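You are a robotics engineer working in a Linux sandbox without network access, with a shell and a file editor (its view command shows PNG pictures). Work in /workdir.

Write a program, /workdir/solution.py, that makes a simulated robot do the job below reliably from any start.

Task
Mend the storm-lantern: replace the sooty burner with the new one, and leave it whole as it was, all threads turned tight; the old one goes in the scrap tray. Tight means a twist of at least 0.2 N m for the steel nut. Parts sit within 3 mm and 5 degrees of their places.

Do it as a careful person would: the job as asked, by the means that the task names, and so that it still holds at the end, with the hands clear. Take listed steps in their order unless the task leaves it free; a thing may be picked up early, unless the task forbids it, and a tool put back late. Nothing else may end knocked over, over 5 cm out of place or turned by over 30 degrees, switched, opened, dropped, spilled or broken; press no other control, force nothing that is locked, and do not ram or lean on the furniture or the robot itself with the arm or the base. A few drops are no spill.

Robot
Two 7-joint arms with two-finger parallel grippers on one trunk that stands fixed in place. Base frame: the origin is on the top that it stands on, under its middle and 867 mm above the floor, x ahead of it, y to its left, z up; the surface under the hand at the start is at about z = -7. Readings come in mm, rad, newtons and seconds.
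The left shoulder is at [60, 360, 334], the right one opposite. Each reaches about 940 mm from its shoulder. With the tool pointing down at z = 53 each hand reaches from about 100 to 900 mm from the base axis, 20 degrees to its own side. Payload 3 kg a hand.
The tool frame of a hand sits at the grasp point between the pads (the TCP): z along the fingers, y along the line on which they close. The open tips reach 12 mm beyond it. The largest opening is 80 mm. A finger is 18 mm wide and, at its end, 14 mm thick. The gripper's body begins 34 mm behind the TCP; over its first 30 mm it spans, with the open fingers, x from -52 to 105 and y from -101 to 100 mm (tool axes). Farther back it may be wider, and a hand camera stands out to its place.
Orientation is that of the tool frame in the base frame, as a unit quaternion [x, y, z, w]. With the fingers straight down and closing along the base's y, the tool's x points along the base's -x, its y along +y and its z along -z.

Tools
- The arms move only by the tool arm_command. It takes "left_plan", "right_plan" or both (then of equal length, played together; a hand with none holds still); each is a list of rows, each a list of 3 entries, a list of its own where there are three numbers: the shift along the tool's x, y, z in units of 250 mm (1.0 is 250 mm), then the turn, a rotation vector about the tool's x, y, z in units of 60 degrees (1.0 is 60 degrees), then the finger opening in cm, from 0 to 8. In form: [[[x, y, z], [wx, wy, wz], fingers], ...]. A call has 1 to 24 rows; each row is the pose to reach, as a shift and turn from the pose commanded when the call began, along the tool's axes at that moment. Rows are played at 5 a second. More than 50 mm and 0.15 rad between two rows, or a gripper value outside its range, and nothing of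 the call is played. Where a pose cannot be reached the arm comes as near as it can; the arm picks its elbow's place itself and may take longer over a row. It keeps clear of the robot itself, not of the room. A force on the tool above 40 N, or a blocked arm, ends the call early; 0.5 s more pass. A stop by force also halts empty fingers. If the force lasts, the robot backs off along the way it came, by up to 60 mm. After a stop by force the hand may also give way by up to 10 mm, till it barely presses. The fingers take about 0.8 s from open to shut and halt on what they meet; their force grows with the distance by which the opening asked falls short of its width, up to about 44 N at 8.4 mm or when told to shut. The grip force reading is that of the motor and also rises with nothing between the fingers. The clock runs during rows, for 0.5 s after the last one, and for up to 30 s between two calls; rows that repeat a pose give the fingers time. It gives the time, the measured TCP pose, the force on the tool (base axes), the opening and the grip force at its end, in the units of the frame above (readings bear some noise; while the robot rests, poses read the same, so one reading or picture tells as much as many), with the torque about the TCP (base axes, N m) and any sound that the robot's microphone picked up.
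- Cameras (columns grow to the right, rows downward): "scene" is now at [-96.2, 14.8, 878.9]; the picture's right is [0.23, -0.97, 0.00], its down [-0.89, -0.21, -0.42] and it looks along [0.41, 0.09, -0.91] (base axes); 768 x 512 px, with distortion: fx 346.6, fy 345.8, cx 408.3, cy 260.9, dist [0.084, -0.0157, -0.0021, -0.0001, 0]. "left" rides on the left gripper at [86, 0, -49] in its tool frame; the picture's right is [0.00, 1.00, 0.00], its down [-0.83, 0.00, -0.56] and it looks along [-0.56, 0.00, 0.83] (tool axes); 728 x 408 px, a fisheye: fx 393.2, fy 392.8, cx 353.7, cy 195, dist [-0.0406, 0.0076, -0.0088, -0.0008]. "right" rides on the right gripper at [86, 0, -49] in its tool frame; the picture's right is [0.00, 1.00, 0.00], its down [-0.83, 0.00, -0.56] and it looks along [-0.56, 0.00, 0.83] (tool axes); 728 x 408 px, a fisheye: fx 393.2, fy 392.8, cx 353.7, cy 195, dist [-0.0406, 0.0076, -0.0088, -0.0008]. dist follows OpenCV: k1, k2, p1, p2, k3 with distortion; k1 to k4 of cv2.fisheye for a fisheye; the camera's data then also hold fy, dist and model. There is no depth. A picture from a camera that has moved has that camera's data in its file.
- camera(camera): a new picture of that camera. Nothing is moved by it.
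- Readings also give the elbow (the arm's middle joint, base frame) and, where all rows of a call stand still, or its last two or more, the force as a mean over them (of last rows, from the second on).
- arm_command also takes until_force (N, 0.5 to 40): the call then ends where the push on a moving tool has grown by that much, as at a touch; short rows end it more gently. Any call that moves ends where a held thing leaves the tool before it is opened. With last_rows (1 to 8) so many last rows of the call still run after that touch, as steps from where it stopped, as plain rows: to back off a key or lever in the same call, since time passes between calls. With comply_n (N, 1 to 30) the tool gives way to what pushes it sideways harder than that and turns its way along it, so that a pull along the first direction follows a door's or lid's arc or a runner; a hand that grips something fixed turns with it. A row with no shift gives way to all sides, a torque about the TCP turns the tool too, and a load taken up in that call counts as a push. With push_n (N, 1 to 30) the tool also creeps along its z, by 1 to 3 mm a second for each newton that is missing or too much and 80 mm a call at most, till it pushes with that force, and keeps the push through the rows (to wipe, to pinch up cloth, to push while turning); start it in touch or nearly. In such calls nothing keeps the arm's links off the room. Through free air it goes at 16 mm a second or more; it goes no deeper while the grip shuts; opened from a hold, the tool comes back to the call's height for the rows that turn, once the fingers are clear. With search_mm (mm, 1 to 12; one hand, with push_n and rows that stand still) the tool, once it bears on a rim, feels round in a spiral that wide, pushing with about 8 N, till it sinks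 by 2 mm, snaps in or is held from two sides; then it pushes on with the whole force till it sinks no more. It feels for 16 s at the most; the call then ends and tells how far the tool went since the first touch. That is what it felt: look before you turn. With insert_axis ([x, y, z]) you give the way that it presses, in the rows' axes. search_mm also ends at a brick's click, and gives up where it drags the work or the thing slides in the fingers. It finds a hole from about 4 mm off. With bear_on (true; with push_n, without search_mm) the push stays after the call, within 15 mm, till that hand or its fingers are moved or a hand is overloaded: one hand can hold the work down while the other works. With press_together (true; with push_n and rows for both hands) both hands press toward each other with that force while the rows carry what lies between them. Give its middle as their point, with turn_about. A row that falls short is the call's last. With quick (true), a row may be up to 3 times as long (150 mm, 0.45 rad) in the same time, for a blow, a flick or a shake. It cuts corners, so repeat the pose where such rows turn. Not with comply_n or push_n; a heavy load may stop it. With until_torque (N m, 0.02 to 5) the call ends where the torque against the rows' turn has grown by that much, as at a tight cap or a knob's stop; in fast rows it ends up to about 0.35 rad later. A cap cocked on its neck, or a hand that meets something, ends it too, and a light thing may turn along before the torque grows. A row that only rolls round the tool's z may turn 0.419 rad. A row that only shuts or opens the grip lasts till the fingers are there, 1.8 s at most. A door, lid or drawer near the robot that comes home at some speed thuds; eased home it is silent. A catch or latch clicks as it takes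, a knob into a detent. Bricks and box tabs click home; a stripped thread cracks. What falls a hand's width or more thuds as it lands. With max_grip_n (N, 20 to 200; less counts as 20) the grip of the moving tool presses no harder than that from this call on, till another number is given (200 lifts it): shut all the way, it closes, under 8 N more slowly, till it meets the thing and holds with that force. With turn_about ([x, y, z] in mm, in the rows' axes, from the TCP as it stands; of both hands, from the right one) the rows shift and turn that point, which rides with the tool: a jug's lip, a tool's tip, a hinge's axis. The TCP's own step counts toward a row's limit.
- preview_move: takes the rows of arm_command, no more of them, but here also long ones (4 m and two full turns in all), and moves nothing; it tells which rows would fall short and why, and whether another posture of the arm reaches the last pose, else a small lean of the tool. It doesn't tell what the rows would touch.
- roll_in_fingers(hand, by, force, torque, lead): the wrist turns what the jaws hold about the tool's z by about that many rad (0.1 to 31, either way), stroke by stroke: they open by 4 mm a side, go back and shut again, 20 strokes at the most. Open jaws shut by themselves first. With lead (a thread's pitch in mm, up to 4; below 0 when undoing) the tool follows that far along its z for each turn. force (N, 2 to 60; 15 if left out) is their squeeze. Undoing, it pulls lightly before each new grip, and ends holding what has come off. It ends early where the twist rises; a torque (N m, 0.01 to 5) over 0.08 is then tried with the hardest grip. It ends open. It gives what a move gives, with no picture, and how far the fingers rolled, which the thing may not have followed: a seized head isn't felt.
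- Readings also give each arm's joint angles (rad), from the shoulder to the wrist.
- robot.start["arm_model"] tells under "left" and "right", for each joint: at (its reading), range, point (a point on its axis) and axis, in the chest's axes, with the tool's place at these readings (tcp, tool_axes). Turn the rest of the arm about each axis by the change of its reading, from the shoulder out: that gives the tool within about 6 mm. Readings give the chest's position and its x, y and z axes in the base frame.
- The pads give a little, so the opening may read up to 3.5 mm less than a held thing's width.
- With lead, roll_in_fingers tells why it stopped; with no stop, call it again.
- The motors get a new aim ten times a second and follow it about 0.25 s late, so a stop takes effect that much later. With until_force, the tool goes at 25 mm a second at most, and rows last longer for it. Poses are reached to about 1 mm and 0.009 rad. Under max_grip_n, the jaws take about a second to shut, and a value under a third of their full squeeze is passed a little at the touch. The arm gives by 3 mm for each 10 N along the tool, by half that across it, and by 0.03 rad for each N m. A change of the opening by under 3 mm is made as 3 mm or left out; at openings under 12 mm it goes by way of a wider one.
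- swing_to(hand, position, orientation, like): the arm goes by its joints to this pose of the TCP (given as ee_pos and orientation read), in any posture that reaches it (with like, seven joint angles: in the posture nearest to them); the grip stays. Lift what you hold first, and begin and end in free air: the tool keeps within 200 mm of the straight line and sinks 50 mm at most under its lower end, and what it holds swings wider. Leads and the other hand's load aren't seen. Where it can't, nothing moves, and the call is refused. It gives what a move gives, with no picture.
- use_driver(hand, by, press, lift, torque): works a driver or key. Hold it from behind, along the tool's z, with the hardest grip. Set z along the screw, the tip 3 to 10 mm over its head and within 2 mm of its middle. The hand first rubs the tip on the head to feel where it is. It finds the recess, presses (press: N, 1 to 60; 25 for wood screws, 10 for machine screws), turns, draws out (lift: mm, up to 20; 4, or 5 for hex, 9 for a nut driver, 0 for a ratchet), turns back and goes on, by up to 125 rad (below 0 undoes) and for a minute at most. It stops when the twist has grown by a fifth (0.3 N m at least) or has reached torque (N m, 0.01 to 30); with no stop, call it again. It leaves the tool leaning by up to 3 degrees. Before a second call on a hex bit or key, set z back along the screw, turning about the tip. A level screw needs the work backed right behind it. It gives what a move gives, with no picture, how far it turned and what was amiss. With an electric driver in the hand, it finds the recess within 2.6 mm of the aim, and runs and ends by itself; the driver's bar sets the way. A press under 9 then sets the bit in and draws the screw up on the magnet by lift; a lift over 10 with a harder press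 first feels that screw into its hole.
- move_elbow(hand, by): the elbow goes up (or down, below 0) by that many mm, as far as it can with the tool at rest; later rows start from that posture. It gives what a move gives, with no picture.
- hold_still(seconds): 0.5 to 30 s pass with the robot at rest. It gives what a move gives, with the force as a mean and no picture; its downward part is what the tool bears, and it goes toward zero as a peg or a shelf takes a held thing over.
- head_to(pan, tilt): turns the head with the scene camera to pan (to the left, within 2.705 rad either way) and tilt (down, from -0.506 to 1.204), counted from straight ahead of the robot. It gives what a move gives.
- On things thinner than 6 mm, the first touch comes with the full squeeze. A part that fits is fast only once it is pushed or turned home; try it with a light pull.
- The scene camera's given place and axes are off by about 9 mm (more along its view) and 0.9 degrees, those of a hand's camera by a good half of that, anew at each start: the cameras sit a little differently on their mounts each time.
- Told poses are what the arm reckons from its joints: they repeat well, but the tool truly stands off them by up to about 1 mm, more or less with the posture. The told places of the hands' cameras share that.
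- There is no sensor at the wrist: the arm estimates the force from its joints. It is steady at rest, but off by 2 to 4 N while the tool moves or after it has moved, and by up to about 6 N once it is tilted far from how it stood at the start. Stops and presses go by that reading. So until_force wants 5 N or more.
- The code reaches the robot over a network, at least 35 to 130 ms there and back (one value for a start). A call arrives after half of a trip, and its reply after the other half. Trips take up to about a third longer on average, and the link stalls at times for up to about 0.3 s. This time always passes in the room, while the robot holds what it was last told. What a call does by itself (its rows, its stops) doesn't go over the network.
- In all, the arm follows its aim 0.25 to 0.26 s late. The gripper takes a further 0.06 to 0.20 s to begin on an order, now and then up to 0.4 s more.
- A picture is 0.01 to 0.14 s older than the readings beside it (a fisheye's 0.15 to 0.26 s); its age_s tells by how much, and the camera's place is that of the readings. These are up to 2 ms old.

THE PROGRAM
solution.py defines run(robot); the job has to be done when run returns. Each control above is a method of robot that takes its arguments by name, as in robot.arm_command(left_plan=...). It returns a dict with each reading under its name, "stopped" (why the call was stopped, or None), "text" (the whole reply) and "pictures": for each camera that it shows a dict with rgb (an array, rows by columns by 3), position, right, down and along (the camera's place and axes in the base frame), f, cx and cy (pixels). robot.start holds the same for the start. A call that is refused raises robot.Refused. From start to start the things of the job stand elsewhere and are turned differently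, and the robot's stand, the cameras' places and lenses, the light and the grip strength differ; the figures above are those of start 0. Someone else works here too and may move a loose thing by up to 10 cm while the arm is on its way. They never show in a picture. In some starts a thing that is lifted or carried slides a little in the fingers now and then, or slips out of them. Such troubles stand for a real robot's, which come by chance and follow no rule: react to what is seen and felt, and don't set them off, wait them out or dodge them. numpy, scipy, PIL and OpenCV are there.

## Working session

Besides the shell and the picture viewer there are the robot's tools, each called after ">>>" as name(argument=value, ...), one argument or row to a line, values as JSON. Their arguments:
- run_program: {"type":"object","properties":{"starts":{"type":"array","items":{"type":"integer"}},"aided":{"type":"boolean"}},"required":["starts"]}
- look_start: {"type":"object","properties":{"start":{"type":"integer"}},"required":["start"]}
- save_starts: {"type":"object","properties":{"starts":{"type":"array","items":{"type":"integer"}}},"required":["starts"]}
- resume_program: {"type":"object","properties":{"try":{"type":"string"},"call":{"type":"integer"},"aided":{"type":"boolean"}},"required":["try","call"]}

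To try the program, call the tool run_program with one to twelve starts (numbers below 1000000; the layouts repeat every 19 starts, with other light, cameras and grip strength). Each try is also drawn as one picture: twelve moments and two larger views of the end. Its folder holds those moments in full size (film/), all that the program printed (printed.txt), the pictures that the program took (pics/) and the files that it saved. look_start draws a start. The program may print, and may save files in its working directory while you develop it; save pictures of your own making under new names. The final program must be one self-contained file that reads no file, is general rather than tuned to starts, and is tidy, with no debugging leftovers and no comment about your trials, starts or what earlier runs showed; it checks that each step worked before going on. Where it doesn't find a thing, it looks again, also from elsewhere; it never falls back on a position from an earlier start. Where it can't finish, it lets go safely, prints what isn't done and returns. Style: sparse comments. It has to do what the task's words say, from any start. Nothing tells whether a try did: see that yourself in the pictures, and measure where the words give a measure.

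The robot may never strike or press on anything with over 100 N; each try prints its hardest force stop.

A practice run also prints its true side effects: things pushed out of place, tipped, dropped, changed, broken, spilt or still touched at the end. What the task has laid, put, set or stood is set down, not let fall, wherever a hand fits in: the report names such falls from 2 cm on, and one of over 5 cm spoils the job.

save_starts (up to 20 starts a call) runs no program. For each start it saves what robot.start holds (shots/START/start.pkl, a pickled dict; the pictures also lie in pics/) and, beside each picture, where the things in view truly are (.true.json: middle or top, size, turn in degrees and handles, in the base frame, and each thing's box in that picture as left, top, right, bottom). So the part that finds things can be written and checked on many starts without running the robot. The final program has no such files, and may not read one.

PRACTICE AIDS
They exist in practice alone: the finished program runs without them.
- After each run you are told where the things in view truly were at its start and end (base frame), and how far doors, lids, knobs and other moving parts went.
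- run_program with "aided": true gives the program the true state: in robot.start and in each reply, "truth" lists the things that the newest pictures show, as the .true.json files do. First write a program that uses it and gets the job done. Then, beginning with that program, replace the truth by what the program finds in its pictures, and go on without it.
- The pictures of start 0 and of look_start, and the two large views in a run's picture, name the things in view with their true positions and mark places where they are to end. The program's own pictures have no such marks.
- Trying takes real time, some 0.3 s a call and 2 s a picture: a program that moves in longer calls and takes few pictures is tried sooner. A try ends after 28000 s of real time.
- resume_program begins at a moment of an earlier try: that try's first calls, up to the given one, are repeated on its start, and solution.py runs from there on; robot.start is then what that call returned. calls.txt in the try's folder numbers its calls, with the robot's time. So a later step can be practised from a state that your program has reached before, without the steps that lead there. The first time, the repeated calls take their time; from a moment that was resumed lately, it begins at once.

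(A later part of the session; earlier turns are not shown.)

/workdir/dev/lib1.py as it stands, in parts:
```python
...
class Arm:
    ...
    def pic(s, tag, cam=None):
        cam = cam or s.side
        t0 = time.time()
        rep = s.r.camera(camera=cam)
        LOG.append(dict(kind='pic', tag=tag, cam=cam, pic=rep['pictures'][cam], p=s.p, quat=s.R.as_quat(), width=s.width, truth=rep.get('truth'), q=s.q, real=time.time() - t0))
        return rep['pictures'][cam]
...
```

```bash
cd /workdir && D=runs/007_start1; grep -n '' $D/printed.txt | cut -c1-250 | sed -n '14,20p;38,90p' | sed -e 's/  */ /g'; ls $D; python3 -c "
import pickle
for d in ('1','14'):
    L=pickle.load(open(f'runs/007_start{d}/log.pkl','rb'))
    C=[l for l in L if l['kind']=='call']; P=[l for l in L if l['kind']=='pic']
    print(len(C),sum(l['real'] for l in C),sum(l['sim'] for l in C),len(P),sum(l['real'] for l in P))
    print([(l['n'],round(l['sim'],1),round(l['real'],1)) for l in C[6:16]])
"
```

```text
14:undo r t 71.4 p [259.2 24.3 191.8] err [ 0.2 0.3 -0.03] yaw 264.0/263.6 q7 -3.623 w 26.2 gf 28.7 f [ 1.7 4. -0.4] tz -0.05 
15: T n tank [248 -30 99] y-102 t0 | el nut [259 24 184] y88 t0 | el nut [237 -84 179] y-102 t0
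16:undo r t 78.8 p [259.2 24.2 192.4] err [ 0.2 0.2 -0.08] yaw 263.8/263.6 q7 -3.62 w 26.2 gf 28.7 f [ 0.9 -1.1 0. ] tz -0.04 
17: T n tank [248 -30 99] y-102 t0 | el nut [259 24 184] y-40 t0 | el nut [237 -84 179] y-102 t0
18:undo r t 86.3 p [259.2 24.5 193.3] err [0.2 0.5 0.18] yaw 263.7/263.6 q7 -3.615 w 25.6 gf 28.1 f [0.8 1.2 0.3] tz 0.05 
19: T n tank [248 -30 99] y-102 t0 | el nut [259 24 185] y-170 t0 | el nut [237 -84 179] y-102 t0
20:undo r t 92.9 p [259. 24.5 193.2] err [ 0. 0.5 -0.3] yaw 164.7/164.6 q7 -1.953 w 25.9 gf 27.5 f [-0.3 -0.2 -0.6] tz -0.08 
38:undo r t 162.2 p [237.2 -84.2 192.6] err [ 0.2 -0.2 0.08] yaw 258.3/258.3 q7 -3.627 w 25.6 gf 26.3 f [ 1. -0.2 -0.1] tz 0.09 
39: T n tank [248 -31 99] y-101 t0 | el nut [395 79 5] y160 t0 | el nut [237 -85 184] y-25 t0
40:undo r t 171.6 p [237.4 -84.2 193.1] err [ 0.4 -0.2 -0.29] yaw 258.4/258.3 q7 -3.632 w 26.2 gf 28.1 f [ 0. -0.7 -0.6] tz 0.01 
41: T n tank [248 -31 99] y-101 t0 | el nut [395 79 5] y160 t0 | el nut [237 -85 185] y-72 t0
42:undo r t 178.5 p [236.6 -84.5 193.3] err [-0.4 -0.5 -0.2] yaw -14.2/-14.7 q7 0.559 w 25.6 gf 28.2 f [ 0.5 1. -0.5] tz -0.09 
43: T n tank [248 -31 99] y-101 t0 | el nut [395 79 5] y160 t0 | el nut [237 -85 185] y-31 t0
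44:pull r t 179.9 p [236.7 -83.9 196.7] err [-0.3 0.1 0.2] yaw -14.5/-14.7 q7 0.565 w 25.6 gf 28.2 f [ 0.4 1.1 -1.7] tz -0.07 
45:off r t 182.1 p [236.9 -84.3 216.9] err [-0.1 -0.3 0.4] yaw -14.5/-14.7 q7 0.581 w 25.6 gf 28.6 f [ 0.7 -0.1 -1.5] tz -0.03 
46: T n tank [248 -31 99] y-101 t0 | el nut [395 79 5] y160 t0 | el nut [237 -85 209] y-31 t0
47:set r t 188.0 p [394.9 9.6 13.1] err [-0.1 -0.4 0.8] yaw -0.3/0.0 q7 0.084 w 25.6 gf 28.4 f [ 0.2 -0.4 0.9] tz 0.1 
48: T el nut [395 79 5] y160 t0 | el nut [395 9 5] y-16 t0
49:hoodgrip r t 198.3 p [248. -31.2 174.3] err [ 0. -0.2 0. ] yaw 79.0/79.0 q7 -0.745 w 65.0 gf 28.7 f [ 1.3 0. -0.5] tz -0.01 
50: T n tank [248 -31 99] y-101 t0 | n hood [248 -31 179] y-101 t0
51:hoodup r t 200.9 p [247.5 -30.9 210.2] err [-0.5 0.1 -0.1] yaw 79.0/79.0 q7 -0.773 w 65.0 gf 28.3 f [-1. 1.1 -3. ] tz -0.06 
52: T n tank [248 -31 99] y-101 t0 | himney [248 -31 110] y-101 t0 | n hood [248 -31 215] y-101 t0
53:hoodset r t 204.6 p [ 399.9 -120.5 13.8] err [-0.1 -0.5 0.5] yaw 89.8/90.0 q7 -0.335 w 65.0 gf 28.8 f [ 0.9 0.5 -0.5] tz -0.1 
54: T n hood [ 399 -120 19] y-90 t0
55:glassgrip r t 217.1 p [248.2 -31. 156.7] err [0.2 0. 0.4] yaw 77.8/78.0 q7 -0.763 w 54.7 gf 19.9 f [ 0.2 -0.7 -1.4] tz 0.01 
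56:glassup r t 218.7 p [247.7 -31.5 168.4] err [-0.3 -0.5 0.1] yaw 77.8/78.0 q7 -0.773 w 54.7 gf 19.8 f [ 0.3 -0.4 -2.3] tz -0.03 
57: T n tank [248 -31 99] y-101 t0 | himney [248 -31 257] y-101 t0 | burner [248 -31 68] y-101 t0
58:glassset r t 224.7 p [ 409.6 -260.4 98.4] err [-0.4 -0.4 0.6] yaw 89.8/90.0 q7 -1.264 w 54.7 gf 20.2 f [2.3 0.7 1.4] tz 0.07 
59: T himney [ 409 -260 52] y-89 t0
60:down r t 237.2 p [247.9 -31.6 127. ] err [-0.1 -0.6 -0.3] yaw 45.0/45.0 q7 -0.25 w 47.7 gf 0.0 f [ 1.4 1.4 -1. ] tz -0.02 
61:down r t 240.1 p [247.5 -31.6 76.7] err [-0.5 -0.6 -0.6] yaw 44.9/45.0 q7 -0.363 w 47.7 gf 0.0 f [-0.3 0.2 0.6] tz 0.04 
62:bgrip r t 242.2 p [247.3 -31.6 76.6] err [-0.7 -0.6 -0.7] yaw 45.0/45.0 q7 -0.363 w 33.0 gf 17.9 f [-0.2 0.2 0.6] tz 0.02 
63: T n tank [248 -31 99] y-101 t0 | burner [248 -32 68] y-101 t0
64:pull r t 243.7 p [247.7 -31.1 80.1] err [-0.3 -0.1 -0.2] yaw 45.0/45.0 q7 -0.346 w 33.0 gf 17.5 f [-0.1 0.8 -1.9] tz -0.08 
65: T n tank [248 -31 99] y-101 t0 | burner [248 -31 72] y-101 t0
66:up r t 245.5 p [247.7 -30.8 100. ] err [-0.3 0.2 -0.3] yaw 45.0/45.0 q7 -0.258 w 33.0 gf 18.1 f [-0.2 1.3 -3.5] tz -0.06 
67: T n tank [248 -31 99] y-101 t0 | burner [248 -31 91] y-101 t0
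68:scrapset r t 250.0 p [ 240.7 -206.2 214.6] err [ 0.7 0.8 173.1] yaw -20.3/-20.0 q7 0.173 w 33.0 gf 17.7 f [-0.5 0.5 -1.8] tz -0.01 ['right hand out of reach, approached as far as the arm can: row 9 (row 9: joint 2, 4 at its end (1 is at the 
69: T burner [ 242 -207 33] y-166 t0
70:ngrip r t 268.1 p [302.9 187. 209.9] err [ 0.9 1. 171.6] yaw -60.1/-60.0 q7 1.721 w 10.2 gf 0.0 f [ 0.5 1. -0.9] tz -0.01 
71: T n tank [248 -31 99] y-101 t0 | burner [302 186 29] y-39 t0
72:bset r t 277.0 p [249. -30.1 249.4] err [ 1. 0.9 173.1] yaw 44.7/45.0 q7 -0.089 w 10.2 gf 0.0 f [-0.5 0.4 1.4] tz 0.08 
73: T n tank [248 -31 99] y-101 t0 | burner [302 186 29] y-39 t0
74: T n tank [248 -31 99] y-101 t0 | burner [302 186 29] y-39 t0
75:glassgrip r t 287.0 p [ 410.6 -259. 271.3] err [ 0.6 1. 173. ] yaw 89.8/90.0 q7 -1.276 w 30.4 gf 0.1 f [ 0.6 1.3 -0.6] tz -0.05 
76: T n tank [248 -31 99] y-101 t0 | himney [ 409 -260 52] y-89 t0
77:glassin r t 293.3 p [249.8 -30.3 328.4] err [ 1.8 0.7 173.1] yaw 77.8/78.0 q7 -0.604 w 30.4 gf 0.0 f [-0.4 1.1 -0.7] tz 0.03 
78: T n tank [248 -31 99] y-101 t0 | himney [ 409 -260 52] y-89 t0
79:hoodgrip r t 299.9 p [ 401. -119.3 186.5] err [ 1. 0.7 172.7] yaw 89.8/90.0 q7 -1.004 w 39.7 gf 0.1 f [ 0.6 0.3 -2.5] tz -0.07 
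80: T n tank [248 -31 99] y-101 t0 | n hood [ 399 -120 19] y-90 t0
81:hoodon r t 306.1 p [249.7 -30. 345.9] err [ 1.7 1. 172.6] yaw 79.1/79.0 q7 -0.625 w 39.7 gf 0.0 f [-1.3 1.4 -0.8] tz -0.02 
82: T n tank [248 -31 99] y-101 t0 | himney [ 409 -260 52] y-89 t0 | n hood [ 399 -120 19] y-90 t0
83:nutgrip r t 315.9 p [395.6 80.3 184.7] err [ 0.6 0.3 171.9] yaw -0.1/0.0 q7 1.161 w 9.6 gf 0.1 f [-0.7 0.1 -1.8] tz 0.07 
84: T n tank [248 -31 99] y-101 t0 | el nut [395 79 5] y160 t0 | el nut [395 9 5] y-16 t0
85:nuton r t 324.2 p [261.1 24.1 364.6] err [ 1.66 1.3 172.3 ] yaw 263.4/263.5 q7 -3.538 w 9.6 gf 0.0 f [ 0.4 0.4 -1.1] tz 0.02 
86: T n tank [248 -31 99] y-101 t0 | el nut [395 79 5] y160 t0 | el nut [395 9 5] y-16 t0
87:doup r t 326.9 p [261.4 24.2 364.5] err [ 1.96 1.4 172.35] yaw 30.0/30.5 q7 0.288 w 9.6 gf 0.0 f [ 0.4 0.5 -0.6] tz 0.08 
88: T n tank [248 -31 99] y-101 t0 | el nut [395 79 5] y160 t0 | el nut [395 9 5] y-16 t0
89:doup r t 334.8 p [261.1 23.8 364.1] err [ 1.66 1. 172.59] yaw 29.9/30.5 q7 0.3 w 9.3 gf 0.0 f [ 1.7 0.9 -1.7] tz 0.12 
90: T n tank [248 -31 99] y-101 t0 | el nut [395 79 5] y160 t0 | el nut [395 9 5] y-16 t0
calls.txt
film
film.png
log.pkl
pics
printed.txt
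solution.py
163 477.7142105102539 520.5 61 51.90018177032471
[(2, 1.0, 0.9), (14, 4.3, 10.0), (12, 3.2, 3.7), (14, 4.3, 9.8), (12, 3.2, 3.4), (14, 4.0, 7.7), (12, 3.2, 3.3), (14, 4.3, 7.3), (12, 3.2, 3.0), (14, 4.4, 9.0)]
87 316.3122351169586 267.5 46 38.6100800037384
[(12, 3.8, 2.7), (18, 5.0, 9.7), (16, 3.9, 3.7), (18, 4.9, 10.0), (16, 3.9, 3.5), (18, 4.9, 11.5), (16, 3.9, 3.8), (18, 4.7, 8.1), (16, 4.0, 3.4), (18, 4.9, 10.3)]
```

```bash
cd /workdir && grep -h "out of reach" runs/007_start*/printed.txt | sed 's/.*tz//' | head -3; cat > lm.py <<'E'
import sys,pickle,numpy as np
from PIL import Image, ImageDraw
# lm.py run cols scale idx...
L=[l for l in pickle.load(open(f'runs/{sys.argv[1]}/log.pkl','rb')) if l['kind']=='pic']
if len(sys.argv)==2: print(' '.join(f"{i}:{l['tag']}" for i,l in enumerate(L))); sys.exit()
cols=int(sys.argv[2]); sc=float(sys.argv[3]); ims=[]
for i in map(int,sys.argv[4:]):
    im=Image.fromarray(L[i]['pic']['rgb'])
    if im.size==(728,408): im=im.rotate(180)
    im=im.resize((int(im.width*sc),int(im.height*sc)),Image.LANCZOS)
    ImageDraw.Draw(im).text((3,3),f"{i} {L[i]['tag']}",fill=(255,255,0)); ims.append(im)
w=max(i.width for i in ims);h=max(i.height for i in ims)
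W=Image.new('RGB',(w*cols,h*((len(ims)+cols-1)//cols)))
for k,i in enumerate(ims): W.paste(i,((k%cols)*w,(k//cols)*h))
W.save('v/a.png')
E
python3 lm.py 007_start1; python3 lm.py 007_start1 2 1 5 6 10 17 19 21 23 25
```

```text
 -0.01  ['right hand out of reach, approached as far as the arm can: row 9 (row 9: joint 2, 4 at its end (1 is at the shoulder); short by 7.0 mm and 0.0 rad)']
 0.05  ["right hand out of reach, approached as far as the arm can: row 8 (row 8: the arm would meet the robot's body; short by 5.0 mm and 0.035 rad)"]
0:scene 1:cal 2:cal 3:cal 4:cal 5:overnut 6:nutoff 7:nutheld 8:nutheld 9:nutset 10:nutset 11:overnut 12:nutoff 13:nutheld 14:nutheld 15:nutset 16:nutset 17:overhood 18:hoodgrip 19:hoodheld 20:hoodheld 21:hoodset 22:chimney 23:chimney 24:glassgrip 25:glassheld 26:glassheld 27:glassheld 28:glassset 29:glassset 30:open 31:open 32:overburner 33:atburner 34:sootyheld 35:sootyheld 36:sootyheld 37:sootyheld 38:scrap 39:socket 40:new 41:new 42:newheld 43:newheld 44:newheld 45:newin 46:glassheld 47:glassin 48:hoodheld 49:hoodon 50:nutover 51:nuton 52:nutturn 53:nutturn 54:nutturn 55:end 56:nutover 57:nuton 58:nutturn 59:nutturn 60:end
```

View /workdir/v/a.png

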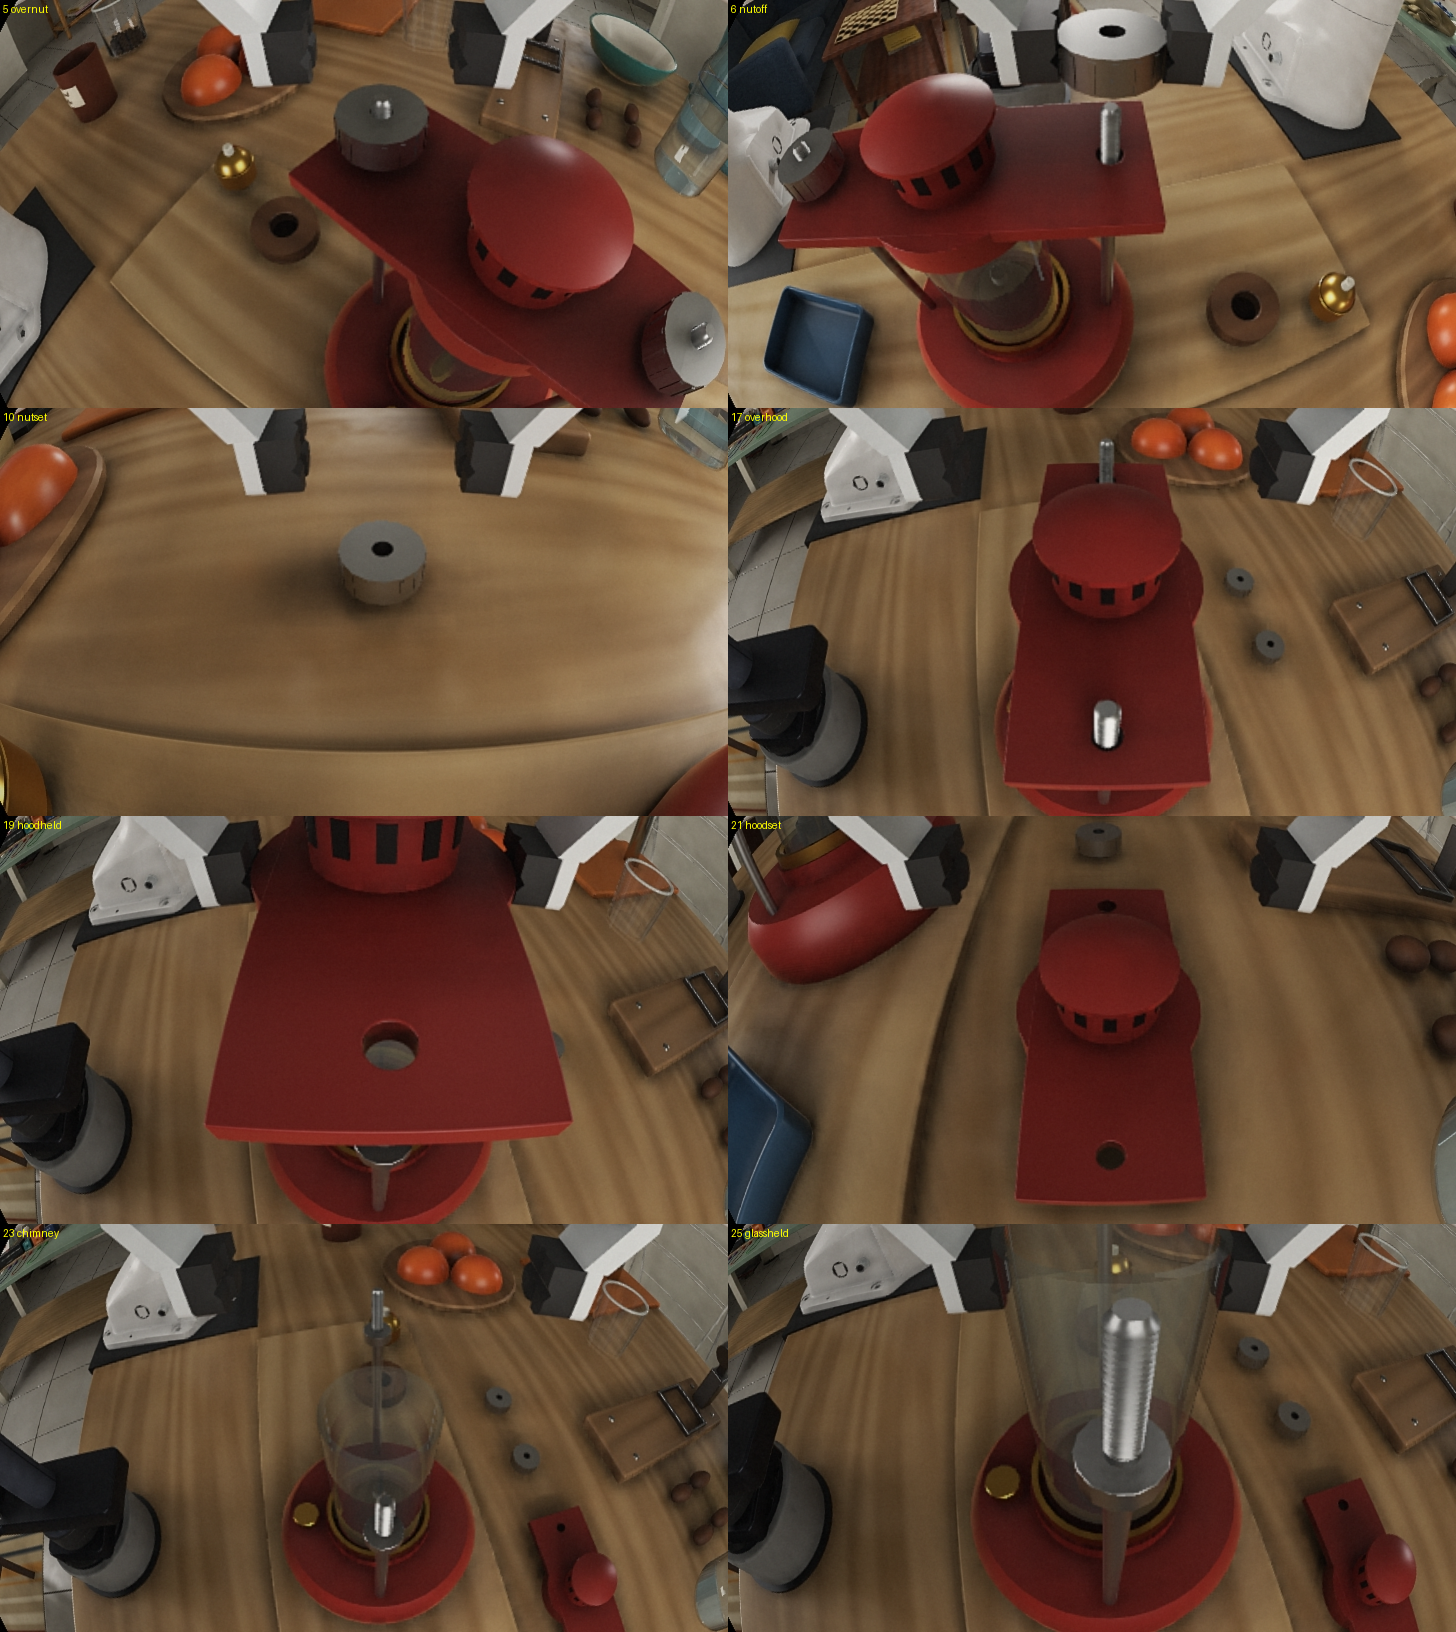

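```bash
cd /workdir && python3 lm.py 007_start1 2 1 27 28 29 31 32 35 38 39
```

```text
(no output)
```

View /workdir/v/a.png

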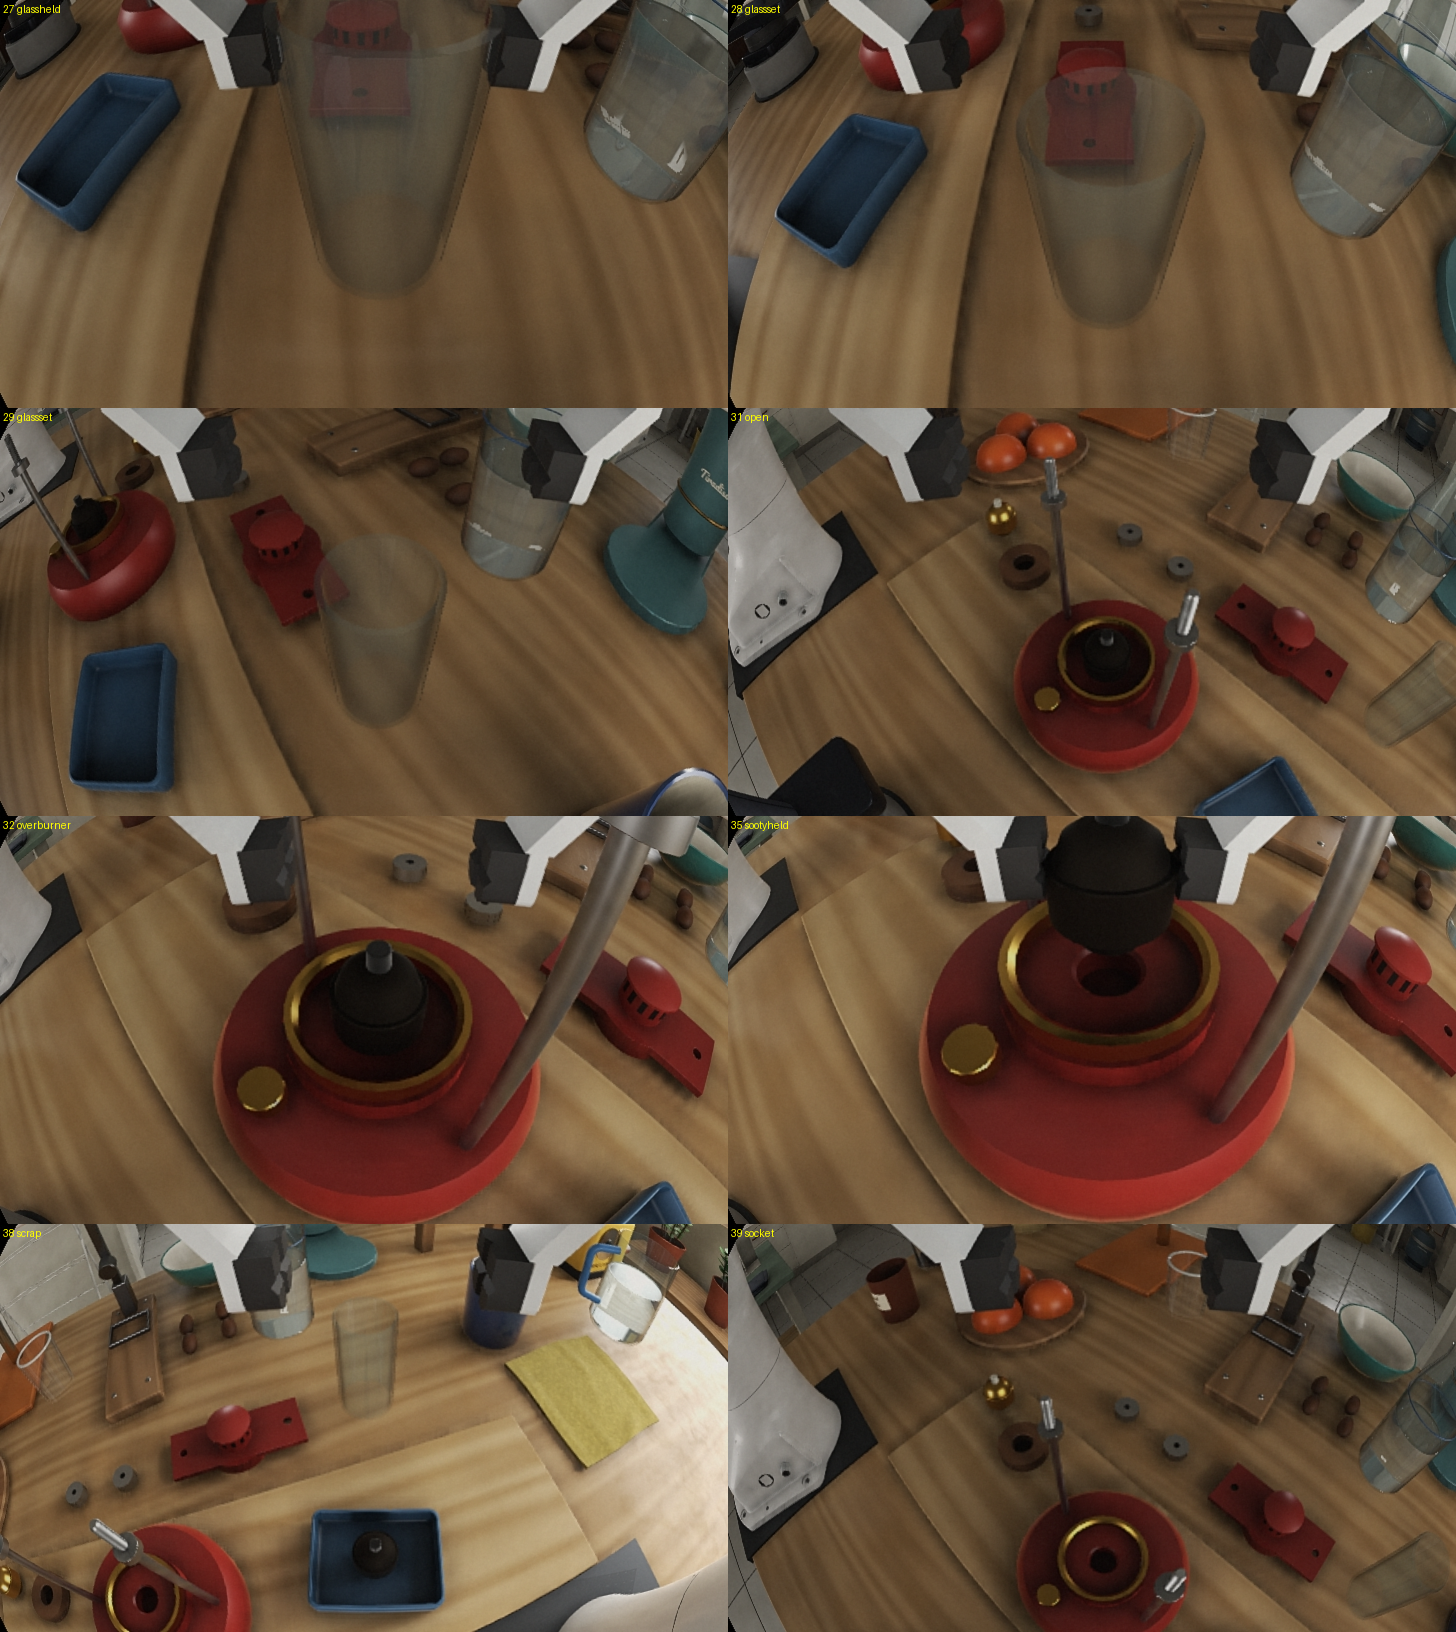

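```bash
cd /workdir && python3 -c "
import pickle,numpy as np
from scipy.spatial.transform import Rotation as Rot
np.set_printoptions(precision=3,suppress=True)
def m(P,p,q):
    R=Rot.from_quat(q); C=np.array([P['right'],P['down'],P['along']]).T
    M=R.inv().as_matrix()@C
    return np.r_[R.inv().apply(P['position']-p),np.degrees([np.arctan2(-M[0,2],M[2,2]),M[1,2],M[1,1]])]
for d in ('1','14'):
    L=[l for l in pickle.load(open(f'runs/007_start{d}/log.pkl','rb')) if l['kind']=='pic' and l['cam']!='scene']
    A=np.array([m(l['pic'],l['p'],l['quat']) for l in L]); print(A.mean(0),A.std(0))
for side in ('left','right'):
    A=[]
    for s in range(38):
        d=pickle.load(open(f'shots/{s}/start.pkl','rb')); A.append(m(d['pictures'][side],np.array(d[side+'_ee_pos']),d[side+'_orientation']))
    A=np.array(A); print(A.mean(0),A.std(0))
from PIL import Image
L=[l for l in pickle.load(open(f'runs/007_start1/log.pkl','rb')) if l['kind']=='pic']
W=Image.new('RGB',(1500,900))
for k,i in enumerate((10,38)):
    W.paste(Image.fromarray(L[i]['pic']['rgb']).rotate(180).crop((190,0,565,112)).resize((1500,448),Image.BICUBIC),(0,450*k))
W.save('v/a.png')
"
```

```text
[ 85.652   0.252 -48.976  34.209   0.024  -0.04 ] [0.141 0.223 0.162 0.077 0.076 0.063]
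[ 85.725   0.224 -48.952  34.273   0.059  -0.   ] [0.153 0.141 0.183 0.088 0.06  0.068]
[ 86.605  -0.133 -49.27   34.226   0.011  -0.006] [0.147 0.166 0.135 0.07  0.056 0.049]
[ 85.679   0.265 -48.984  34.222  -0.004  -0.01 ] [0.154 0.178 0.179 0.074 0.059 0.051]
```

View /workdir/v/a.png

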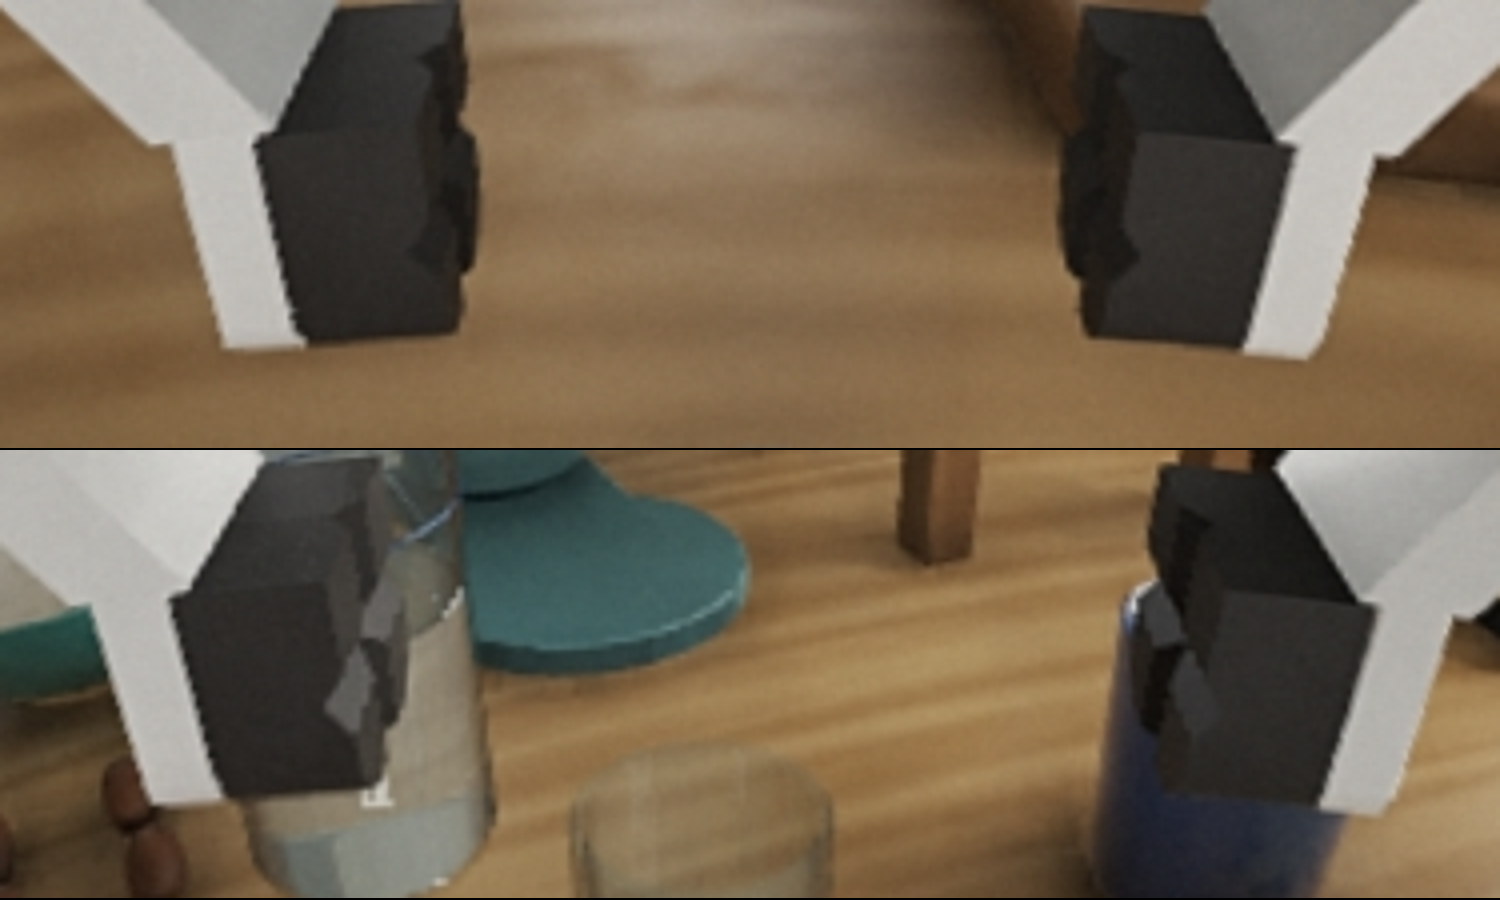

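```bash
cd /workdir && cat > dev/vis0.py <<'E'
import numpy as np, cv2
from scipy.spatial import ConvexHull
from scipy.spatial.transform import Rotation as Rot
from scipy.ndimage import gaussian_filter1d

def frame(p=(0, 0, 0), turn=(0, 0, 0)):
    T = np.eye(4); T[:3, :3] = cv2.Rodrigues(np.radians(np.array(turn, float)))[0]; T[:3, 3] = p
    return T
def carry(T, P): return np.asarray(P, float) @ T[:3, :3].T + T[:3, 3]
inv = np.linalg.inv
def unit(v): return v / (np.linalg.norm(v, axis=-1, keepdims=True) + 1e-12)
def told_pose(pic):
    T = frame(pic['position']); T[:3, :3] = Rot.from_matrix(np.array([pic['right'], pic['down'], pic['along']]).T).as_matrix()
    return T

class Mount:
    def __init__(s, T): s.pose = T
class View:
    def __init__(s, pic, tool, mount, width=None):
        s.pic, s.tool, s.mount, s.width = pic, tool, mount, width
        s.rgb = cv2.GaussianBlur(pic['rgb'].astype(np.float32), (0, 0), 0.6)
    @property
    def pose(s): return s.tool @ s.mount.pose
    def project(s, P):
        c = carry(inv(s.pose), P); p = s.pic; k = p['dist']
        if p['model'] == 'fisheye':
            r = np.hypot(c[..., 0], c[..., 1]) + 1e-9; t = np.minimum(np.arctan2(r, c[..., 2]), 1.4)
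            g = t * (1 + k[0] * t**2 + k[1] * t**4 + k[2] * t**6 + k[3] * t**8) / r
            x, y = c[..., 0] * g, c[..., 1] * g
        else:
            a, b = c[..., 0] / c[..., 2], c[..., 1] / c[..., 2]; r = a * a + b * b
            g = 1 + k[0] * r + k[1] * r * r + k[4] * r**3
            x = a * g + 2 * k[2] * a * b + k[3] * (r + 2 * a * a); y = b * g + k[2] * (r + 2 * b * b) + 2 * k[3] * a * b
        return np.stack([p['f'] * x + p['cx'], p['fy'] * y + p['cy']], -1)
    def sees(s, uv, m=3):
        h, w = s.rgb.shape[:2]
        return (uv[..., 0] > m) & (uv[..., 0] < w - 1 - m) & (uv[..., 1] > m) & (uv[..., 1] < h - 1 - m)
    def sample(s, uv):
        uv = uv.astype(np.float32)
        return cv2.remap(s.rgb, uv[..., 0], uv[..., 1], cv2.INTER_LINEAR, borderMode=cv2.BORDER_REPLICATE)

FAST = [False]
class Solid:
    def __init__(s, pts, paint, rough=None):
        s.pts, s.paint = np.array(pts, float), paint
        s.mid = s.pts.mean(0); s.size = np.linalg.norm(s.pts - s.mid, axis=1).max()
        s.faces = None
        if not FAST[0] and np.ptp(s.pts, axis=0).min() > 0.01 and paint != 'glass':
            s.faces = np.unique(ConvexHull(s.pts if rough is None else rough).equations.round(4), axis=0)
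    def cut(s, P, eye):
        hit = np.zeros(len(P), bool); front = hit.copy()
        d = unit(eye - P)
        near = np.linalg.norm(np.cross(s.mid - P, d), axis=1) < s.size
        if s.faces is not None and near.any():
            b = d[near] @ s.faces[:, :3].T
            t = -(P[near] @ s.faces[:, :3].T + s.faces[:, 3]) / (b + 1e-12)
            leave = np.where(b > 0, t, 1e9).min(1)
            hit[near] = np.where(b < 0, t, -1e9).max(1) < leave - 0.05
            front[near] = leave > 0.4
        return hit & front, hit & ~front
def lathe(paint, *prof, x=0., y=0.):
    a = np.radians(np.arange(0, 360, 5))
    pts = np.array([np.c_[x + r * np.cos(a), y + r * np.sin(a), z + 0 * a] for r, z in prof])
    return Solid(pts.reshape(-1, 3), paint, pts[:, ::4].reshape(-1, 3))
def box(paint, xs, ys, zs): return Solid([(x, y, z) for x in xs for y in ys for z in zs], paint)

class Body:
    def __init__(s, solids, pose): s.solids, s.pose = solids, pose

def outline(view, body, others, gap=4.):
    eye = carry(inv(body.pose), view.pose[:3, 3]); out = []
    for k, so in enumerate(body.solids):
        if so.paint is None: continue
        w = unit(so.mid - eye); u = unit(np.cross(w, [0.3, 0.5, 0.8])); d = so.pts - eye
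        if (d @ w).min() < 5: continue
        flat = np.c_[d @ u, d @ np.cross(w, u)] / (d @ w)[:, None] * view.pic['f']
        i = cv2.convexHull(flat.astype(np.float32), returnPoints=False).ravel(); j = np.roll(i, -1)
        arc = np.r_[0, np.cumsum(np.linalg.norm(flat[j] - flat[i], axis=1))]
        n = int(np.clip(arc[-1] / gap, 10, 120))
        at = np.interp((np.arange(n) + 0.5) / n * arc[-1], arc, np.arange(len(arc)))
        e = at.astype(int); t = (at - e)[:, None]
        out.append((so.pts[i[e]] * (1 - t) + so.pts[j[e]] * t, unit(so.pts[j[e]] - so.pts[i[e]]), np.full(n, so.paint), np.c_[np.full(n, k), i[e], j[e], t]))
    if not out: return None
    P, D, paint, idx = (np.concatenate(x) for x in zip(*out))
    W = carry(body.pose, P); uv = view.project(W); ok = view.sees(uv)
    for o in others:
        Q, e = carry(inv(o.pose), W), carry(inv(o.pose), view.pose[:3, 3])
        for so in o.solids:
            hidden, backed = so.cut(Q, e)
            ok &= ~hidden & ~(backed & (paint == so.paint))
    t = unit(view.project(carry(body.pose, P + 0.1 * D)) - uv)
    nrm = np.c_[t[:, 1], -t[:, 0]]
    return P[ok], uv[ok], nrm[ok], paint[ok], idx[ok]

# weights on the relative step in R, G, B from outside to inside; weight of any step
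CUES = {'red': (1, -1, 0, 0), 'dark': (-.33, -.33, -.33, 0), 'white': (.2, .3, .5, 0), 'brass': (0, 1, -1, 0.15), 'steel': (0, 0, 0, 1), 'top': (0, 0, 0, 1), 'post': (0, 0, 0, 1),
        'glass': (-4, 0, 4, 0), 'blue': (-1, 0, 1, 0), 'inner': (0, -1, 0, 0), 'any': (0, 0, 0, 1), 'soot': (-1, 0, 0, 0)}
def responses(view, uv, nrm, paint, reach):
    s = np.arange(-reach - 3, reach + 3.01, 0.5)
    tan = np.c_[-nrm[:, 1], nrm[:, 0]]
    line = uv[:, None] + nrm[:, None] * s[None, :, None]
    prof = sum(view.sample(line + k * tan[:, None]) for k in (-1.2, 0, 1.2)) / 3
    g = -6 * gaussian_filter1d(prof, 1.2, axis=1, order=1) / (gaussian_filter1d(prof, 10, axis=1) + 12)
    c = np.array([CUES[p] for p in paint])
    r = np.maximum((g * c[:, None, :3]).sum(2) + c[:, 3:] * np.sqrt((g**2).mean(2)), 0)
    return s, r
def targets(s, r, sigma):
    peak = np.zeros_like(r, bool); peak[:, 1:-1] = (r[:, 1:-1] >= r[:, :-2]) & (r[:, 1:-1] > r[:, 2:])
    q = r**2 / (r**2 + 0.15**2)
    v = peak * q * np.exp(-0.5 * (s / sigma)**2)
    k = np.clip(v.argmax(1), 1, len(s) - 2); i = np.arange(len(r))
    a, b, c = r[i, k - 1], r[i, k], r[i, k + 1]
    return s[k] + 0.25 * np.clip((c - a) / (2 * b - a - c + 1e-9), -1, 1), v[i, k]

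def draw(view, bodies, others=None, sc=2):
    im = cv2.resize(view.pic['rgb'], None, fx=sc, fy=sc, interpolation=cv2.INTER_CUBIC)
    for b in bodies:
        o = outline(view, b, others or bodies)
        if o is None or not len(o[0]): continue
        d, w = targets(*responses(view, o[1], o[2], o[3], 4), 1.2)
        for p, ww in zip(o[1], w):
            cv2.circle(im, tuple(np.round(((p + .5) * sc - .5) * 8).astype(int)), 8, (0, 255, 0) if ww > .4 else (0, 200, 255), -1, cv2.LINE_AA, 3)
    return im[::-1, ::-1].copy() if view.pic['model'] == 'fisheye' else im
E
cat > dev/dims.py <<'E'
import sys; sys.path.insert(0,'dev')
from vis0 import *
import pickle, json, os
from PIL import Image
np.set_printoptions(precision=2, suppress=True, linewidth=200)
D0 = dict(t0=66,t1=70.5,t2=72,t3=70.5,t4=65,th=36, gr=32.5,gz=56,gi=29.3,sr=9.5,fy=50,fr=8,fz=44,px=55,pr=3,cr=7,cz=160.5,
  hx=69,hy=22,hz=160.5,rr=33,kr=22,kz=186,k1=190.5,k2=193.6,ho=4.2, nr=13.1,nz=5,nh=3.3, glr=27.3,
  br=15.8,bf=17,bz=24,d1=15,d2=10.5,d3=4.5,wr=4,stem=8.5, f1=10.3,f2=14.7,f3=-5.8,f4=16.2,f5=26,f6=11.8)
def models(d):
    class d_: pass
    for k, v in d.items(): setattr(d_, k, v)
    d = d_
    M = {}
    M['tank'] = [lathe('red', (d.t0, 0), (d.t1, 8), (d.t2, 18), (d.t3, 28), (d.t4, d.th)), lathe(None, (32, d.th), (32, 49)),
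        lathe('brass', (d.gr, d.gz)), lathe('inner', (d.gi, d.gz)), lathe('dark', (d.sr, 49.05)), lathe('brass', (d.fr, d.fz), y=d.fy)]
    for sg in (1, -1):
        M['tank'] += [lathe('post', (d.pr, d.th), (d.pr, 184.5), (d.pr - 1, 185.5), x=sg * d.px), lathe('steel', (d.cr, d.cz - 5), (d.cr, d.cz), x=sg * d.px)]
    M['hood'] = [box('red', (-d.hx, d.hx), (-d.hy, d.hy), (d.hz - 151.5, 14)), lathe('red', (d.rr, 0), (d.rr, 14)), lathe('red', (17, 14), (17, 34)),
        lathe('red', (d.kr, d.kz - 151.5), (16, d.k1 - 151.5), (8, d.k2 - 151.5), (0.1, 43)), lathe('any', (d.ho, 14.05), x=d.px), lathe('any', (d.ho, 14.05), x=-d.px)]
    M['nut'] = [lathe('steel', (d.nr, d.nz), (d.nr, 15)), lathe('top', (d.nr, 15.02)), lathe('dark', (d.nh, 15.05)), lathe(None, (7, 0), (7, 5))]
    M['glass'] = [lathe('glass', (d.glr, 0), (d.glr, 110))]
    def burner(p, w): return [lathe(p, (d.stem, 0), (d.stem, 10)), lathe(p, (d.br, 10), (d.br, d.bz)), lathe(p, (d.bf, d.bz), (d.d1, 30), (d.d2, 35.5), (d.d3, 39)), lathe(w, (d.wr, 39), (d.wr, 46))]
    M['sooty'] = burner('soot', None); M['new'] = burner('brass', 'white')
    M['finger'] = [box('white', (8.75,), (d.f1, d.f2), (d.f3, 12.25)), box('dark', (-8.75, 8.75), (0, d.f1), (d.f3, d.f6)),
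        Solid([(9.5, d.f4, d.f3), (9.5, d.f5, -25), (9.5, d.f5 - 8, -25), (9.5, 10, d.f3)], 'white'),
        Solid([(x, y, z) for x in (-8, 8) for y, z in ((10, 12), (14.5, 12), (10, -6), (14.5, -6))], None), Solid([(x, y, z) for x in (-9, 9) for y, z in ((10, -6), (16, -6), (15, -25), (26, -25))], None)]
    return M
def fingers(v, M): return [Body(M['finger'], v.tool @ np.diag([1, sg, 1, 1]) @ frame((0, v.width / 2, 0))) for sg in (1, -1)]
NAMES = {'red lantern tank': ('tank', 92.7), 'red lantern hood': ('hood', 21.5), 'steel nut': ('nut', 7.5), 'glass chimney': ('glass', 55), 'sooty burner': ('sooty', 23), 'new burner': ('new', 23)}
def load(run):
    L = [l for l in pickle.load(open(f'runs/{run}/log.pkl', 'rb')) if l['kind'] == 'pic']
    mount = None; V = []
    for l in L:
        if l['cam'] == 'scene': V.append(None); continue
        T = frame(l['p']); T[:3, :3] = Rot.from_quat(l['quat']).as_matrix()
        mount = mount or Mount(inv(T) @ told_pose(l['pic']))
        v = View(l['pic'], T, mount, l['width']); v.truth = l['truth']; v.tag = l['tag']; V.append(v)
    return V
def true_bodies(v, M):
    B = []
    for t in v.truth:
        if t['name'] in NAMES:
            n, h = NAMES[t['name']]; b = Body(M[n], frame(np.array(t['centre']) - [0, 0, h], (0, 0, t['yaw'] + 180))); b.name = n; B.append(b)
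    return B
if __name__ == '__main__':
    V = load('007_start1'); M = models(D0)
    ims = [draw(V[i], true_bodies(V[i], M) + fingers(V[i], M), sc=1) for i in (1, 6, 21, 32)]
    Image.fromarray(np.vstack([np.hstack(ims[:2]), np.hstack(ims[2:])])).save('v/a.png')
E
time python3 dev/dims.py
```

```text
real	0m2.303s
user	0m1.648s
sys	0m0.504s
```

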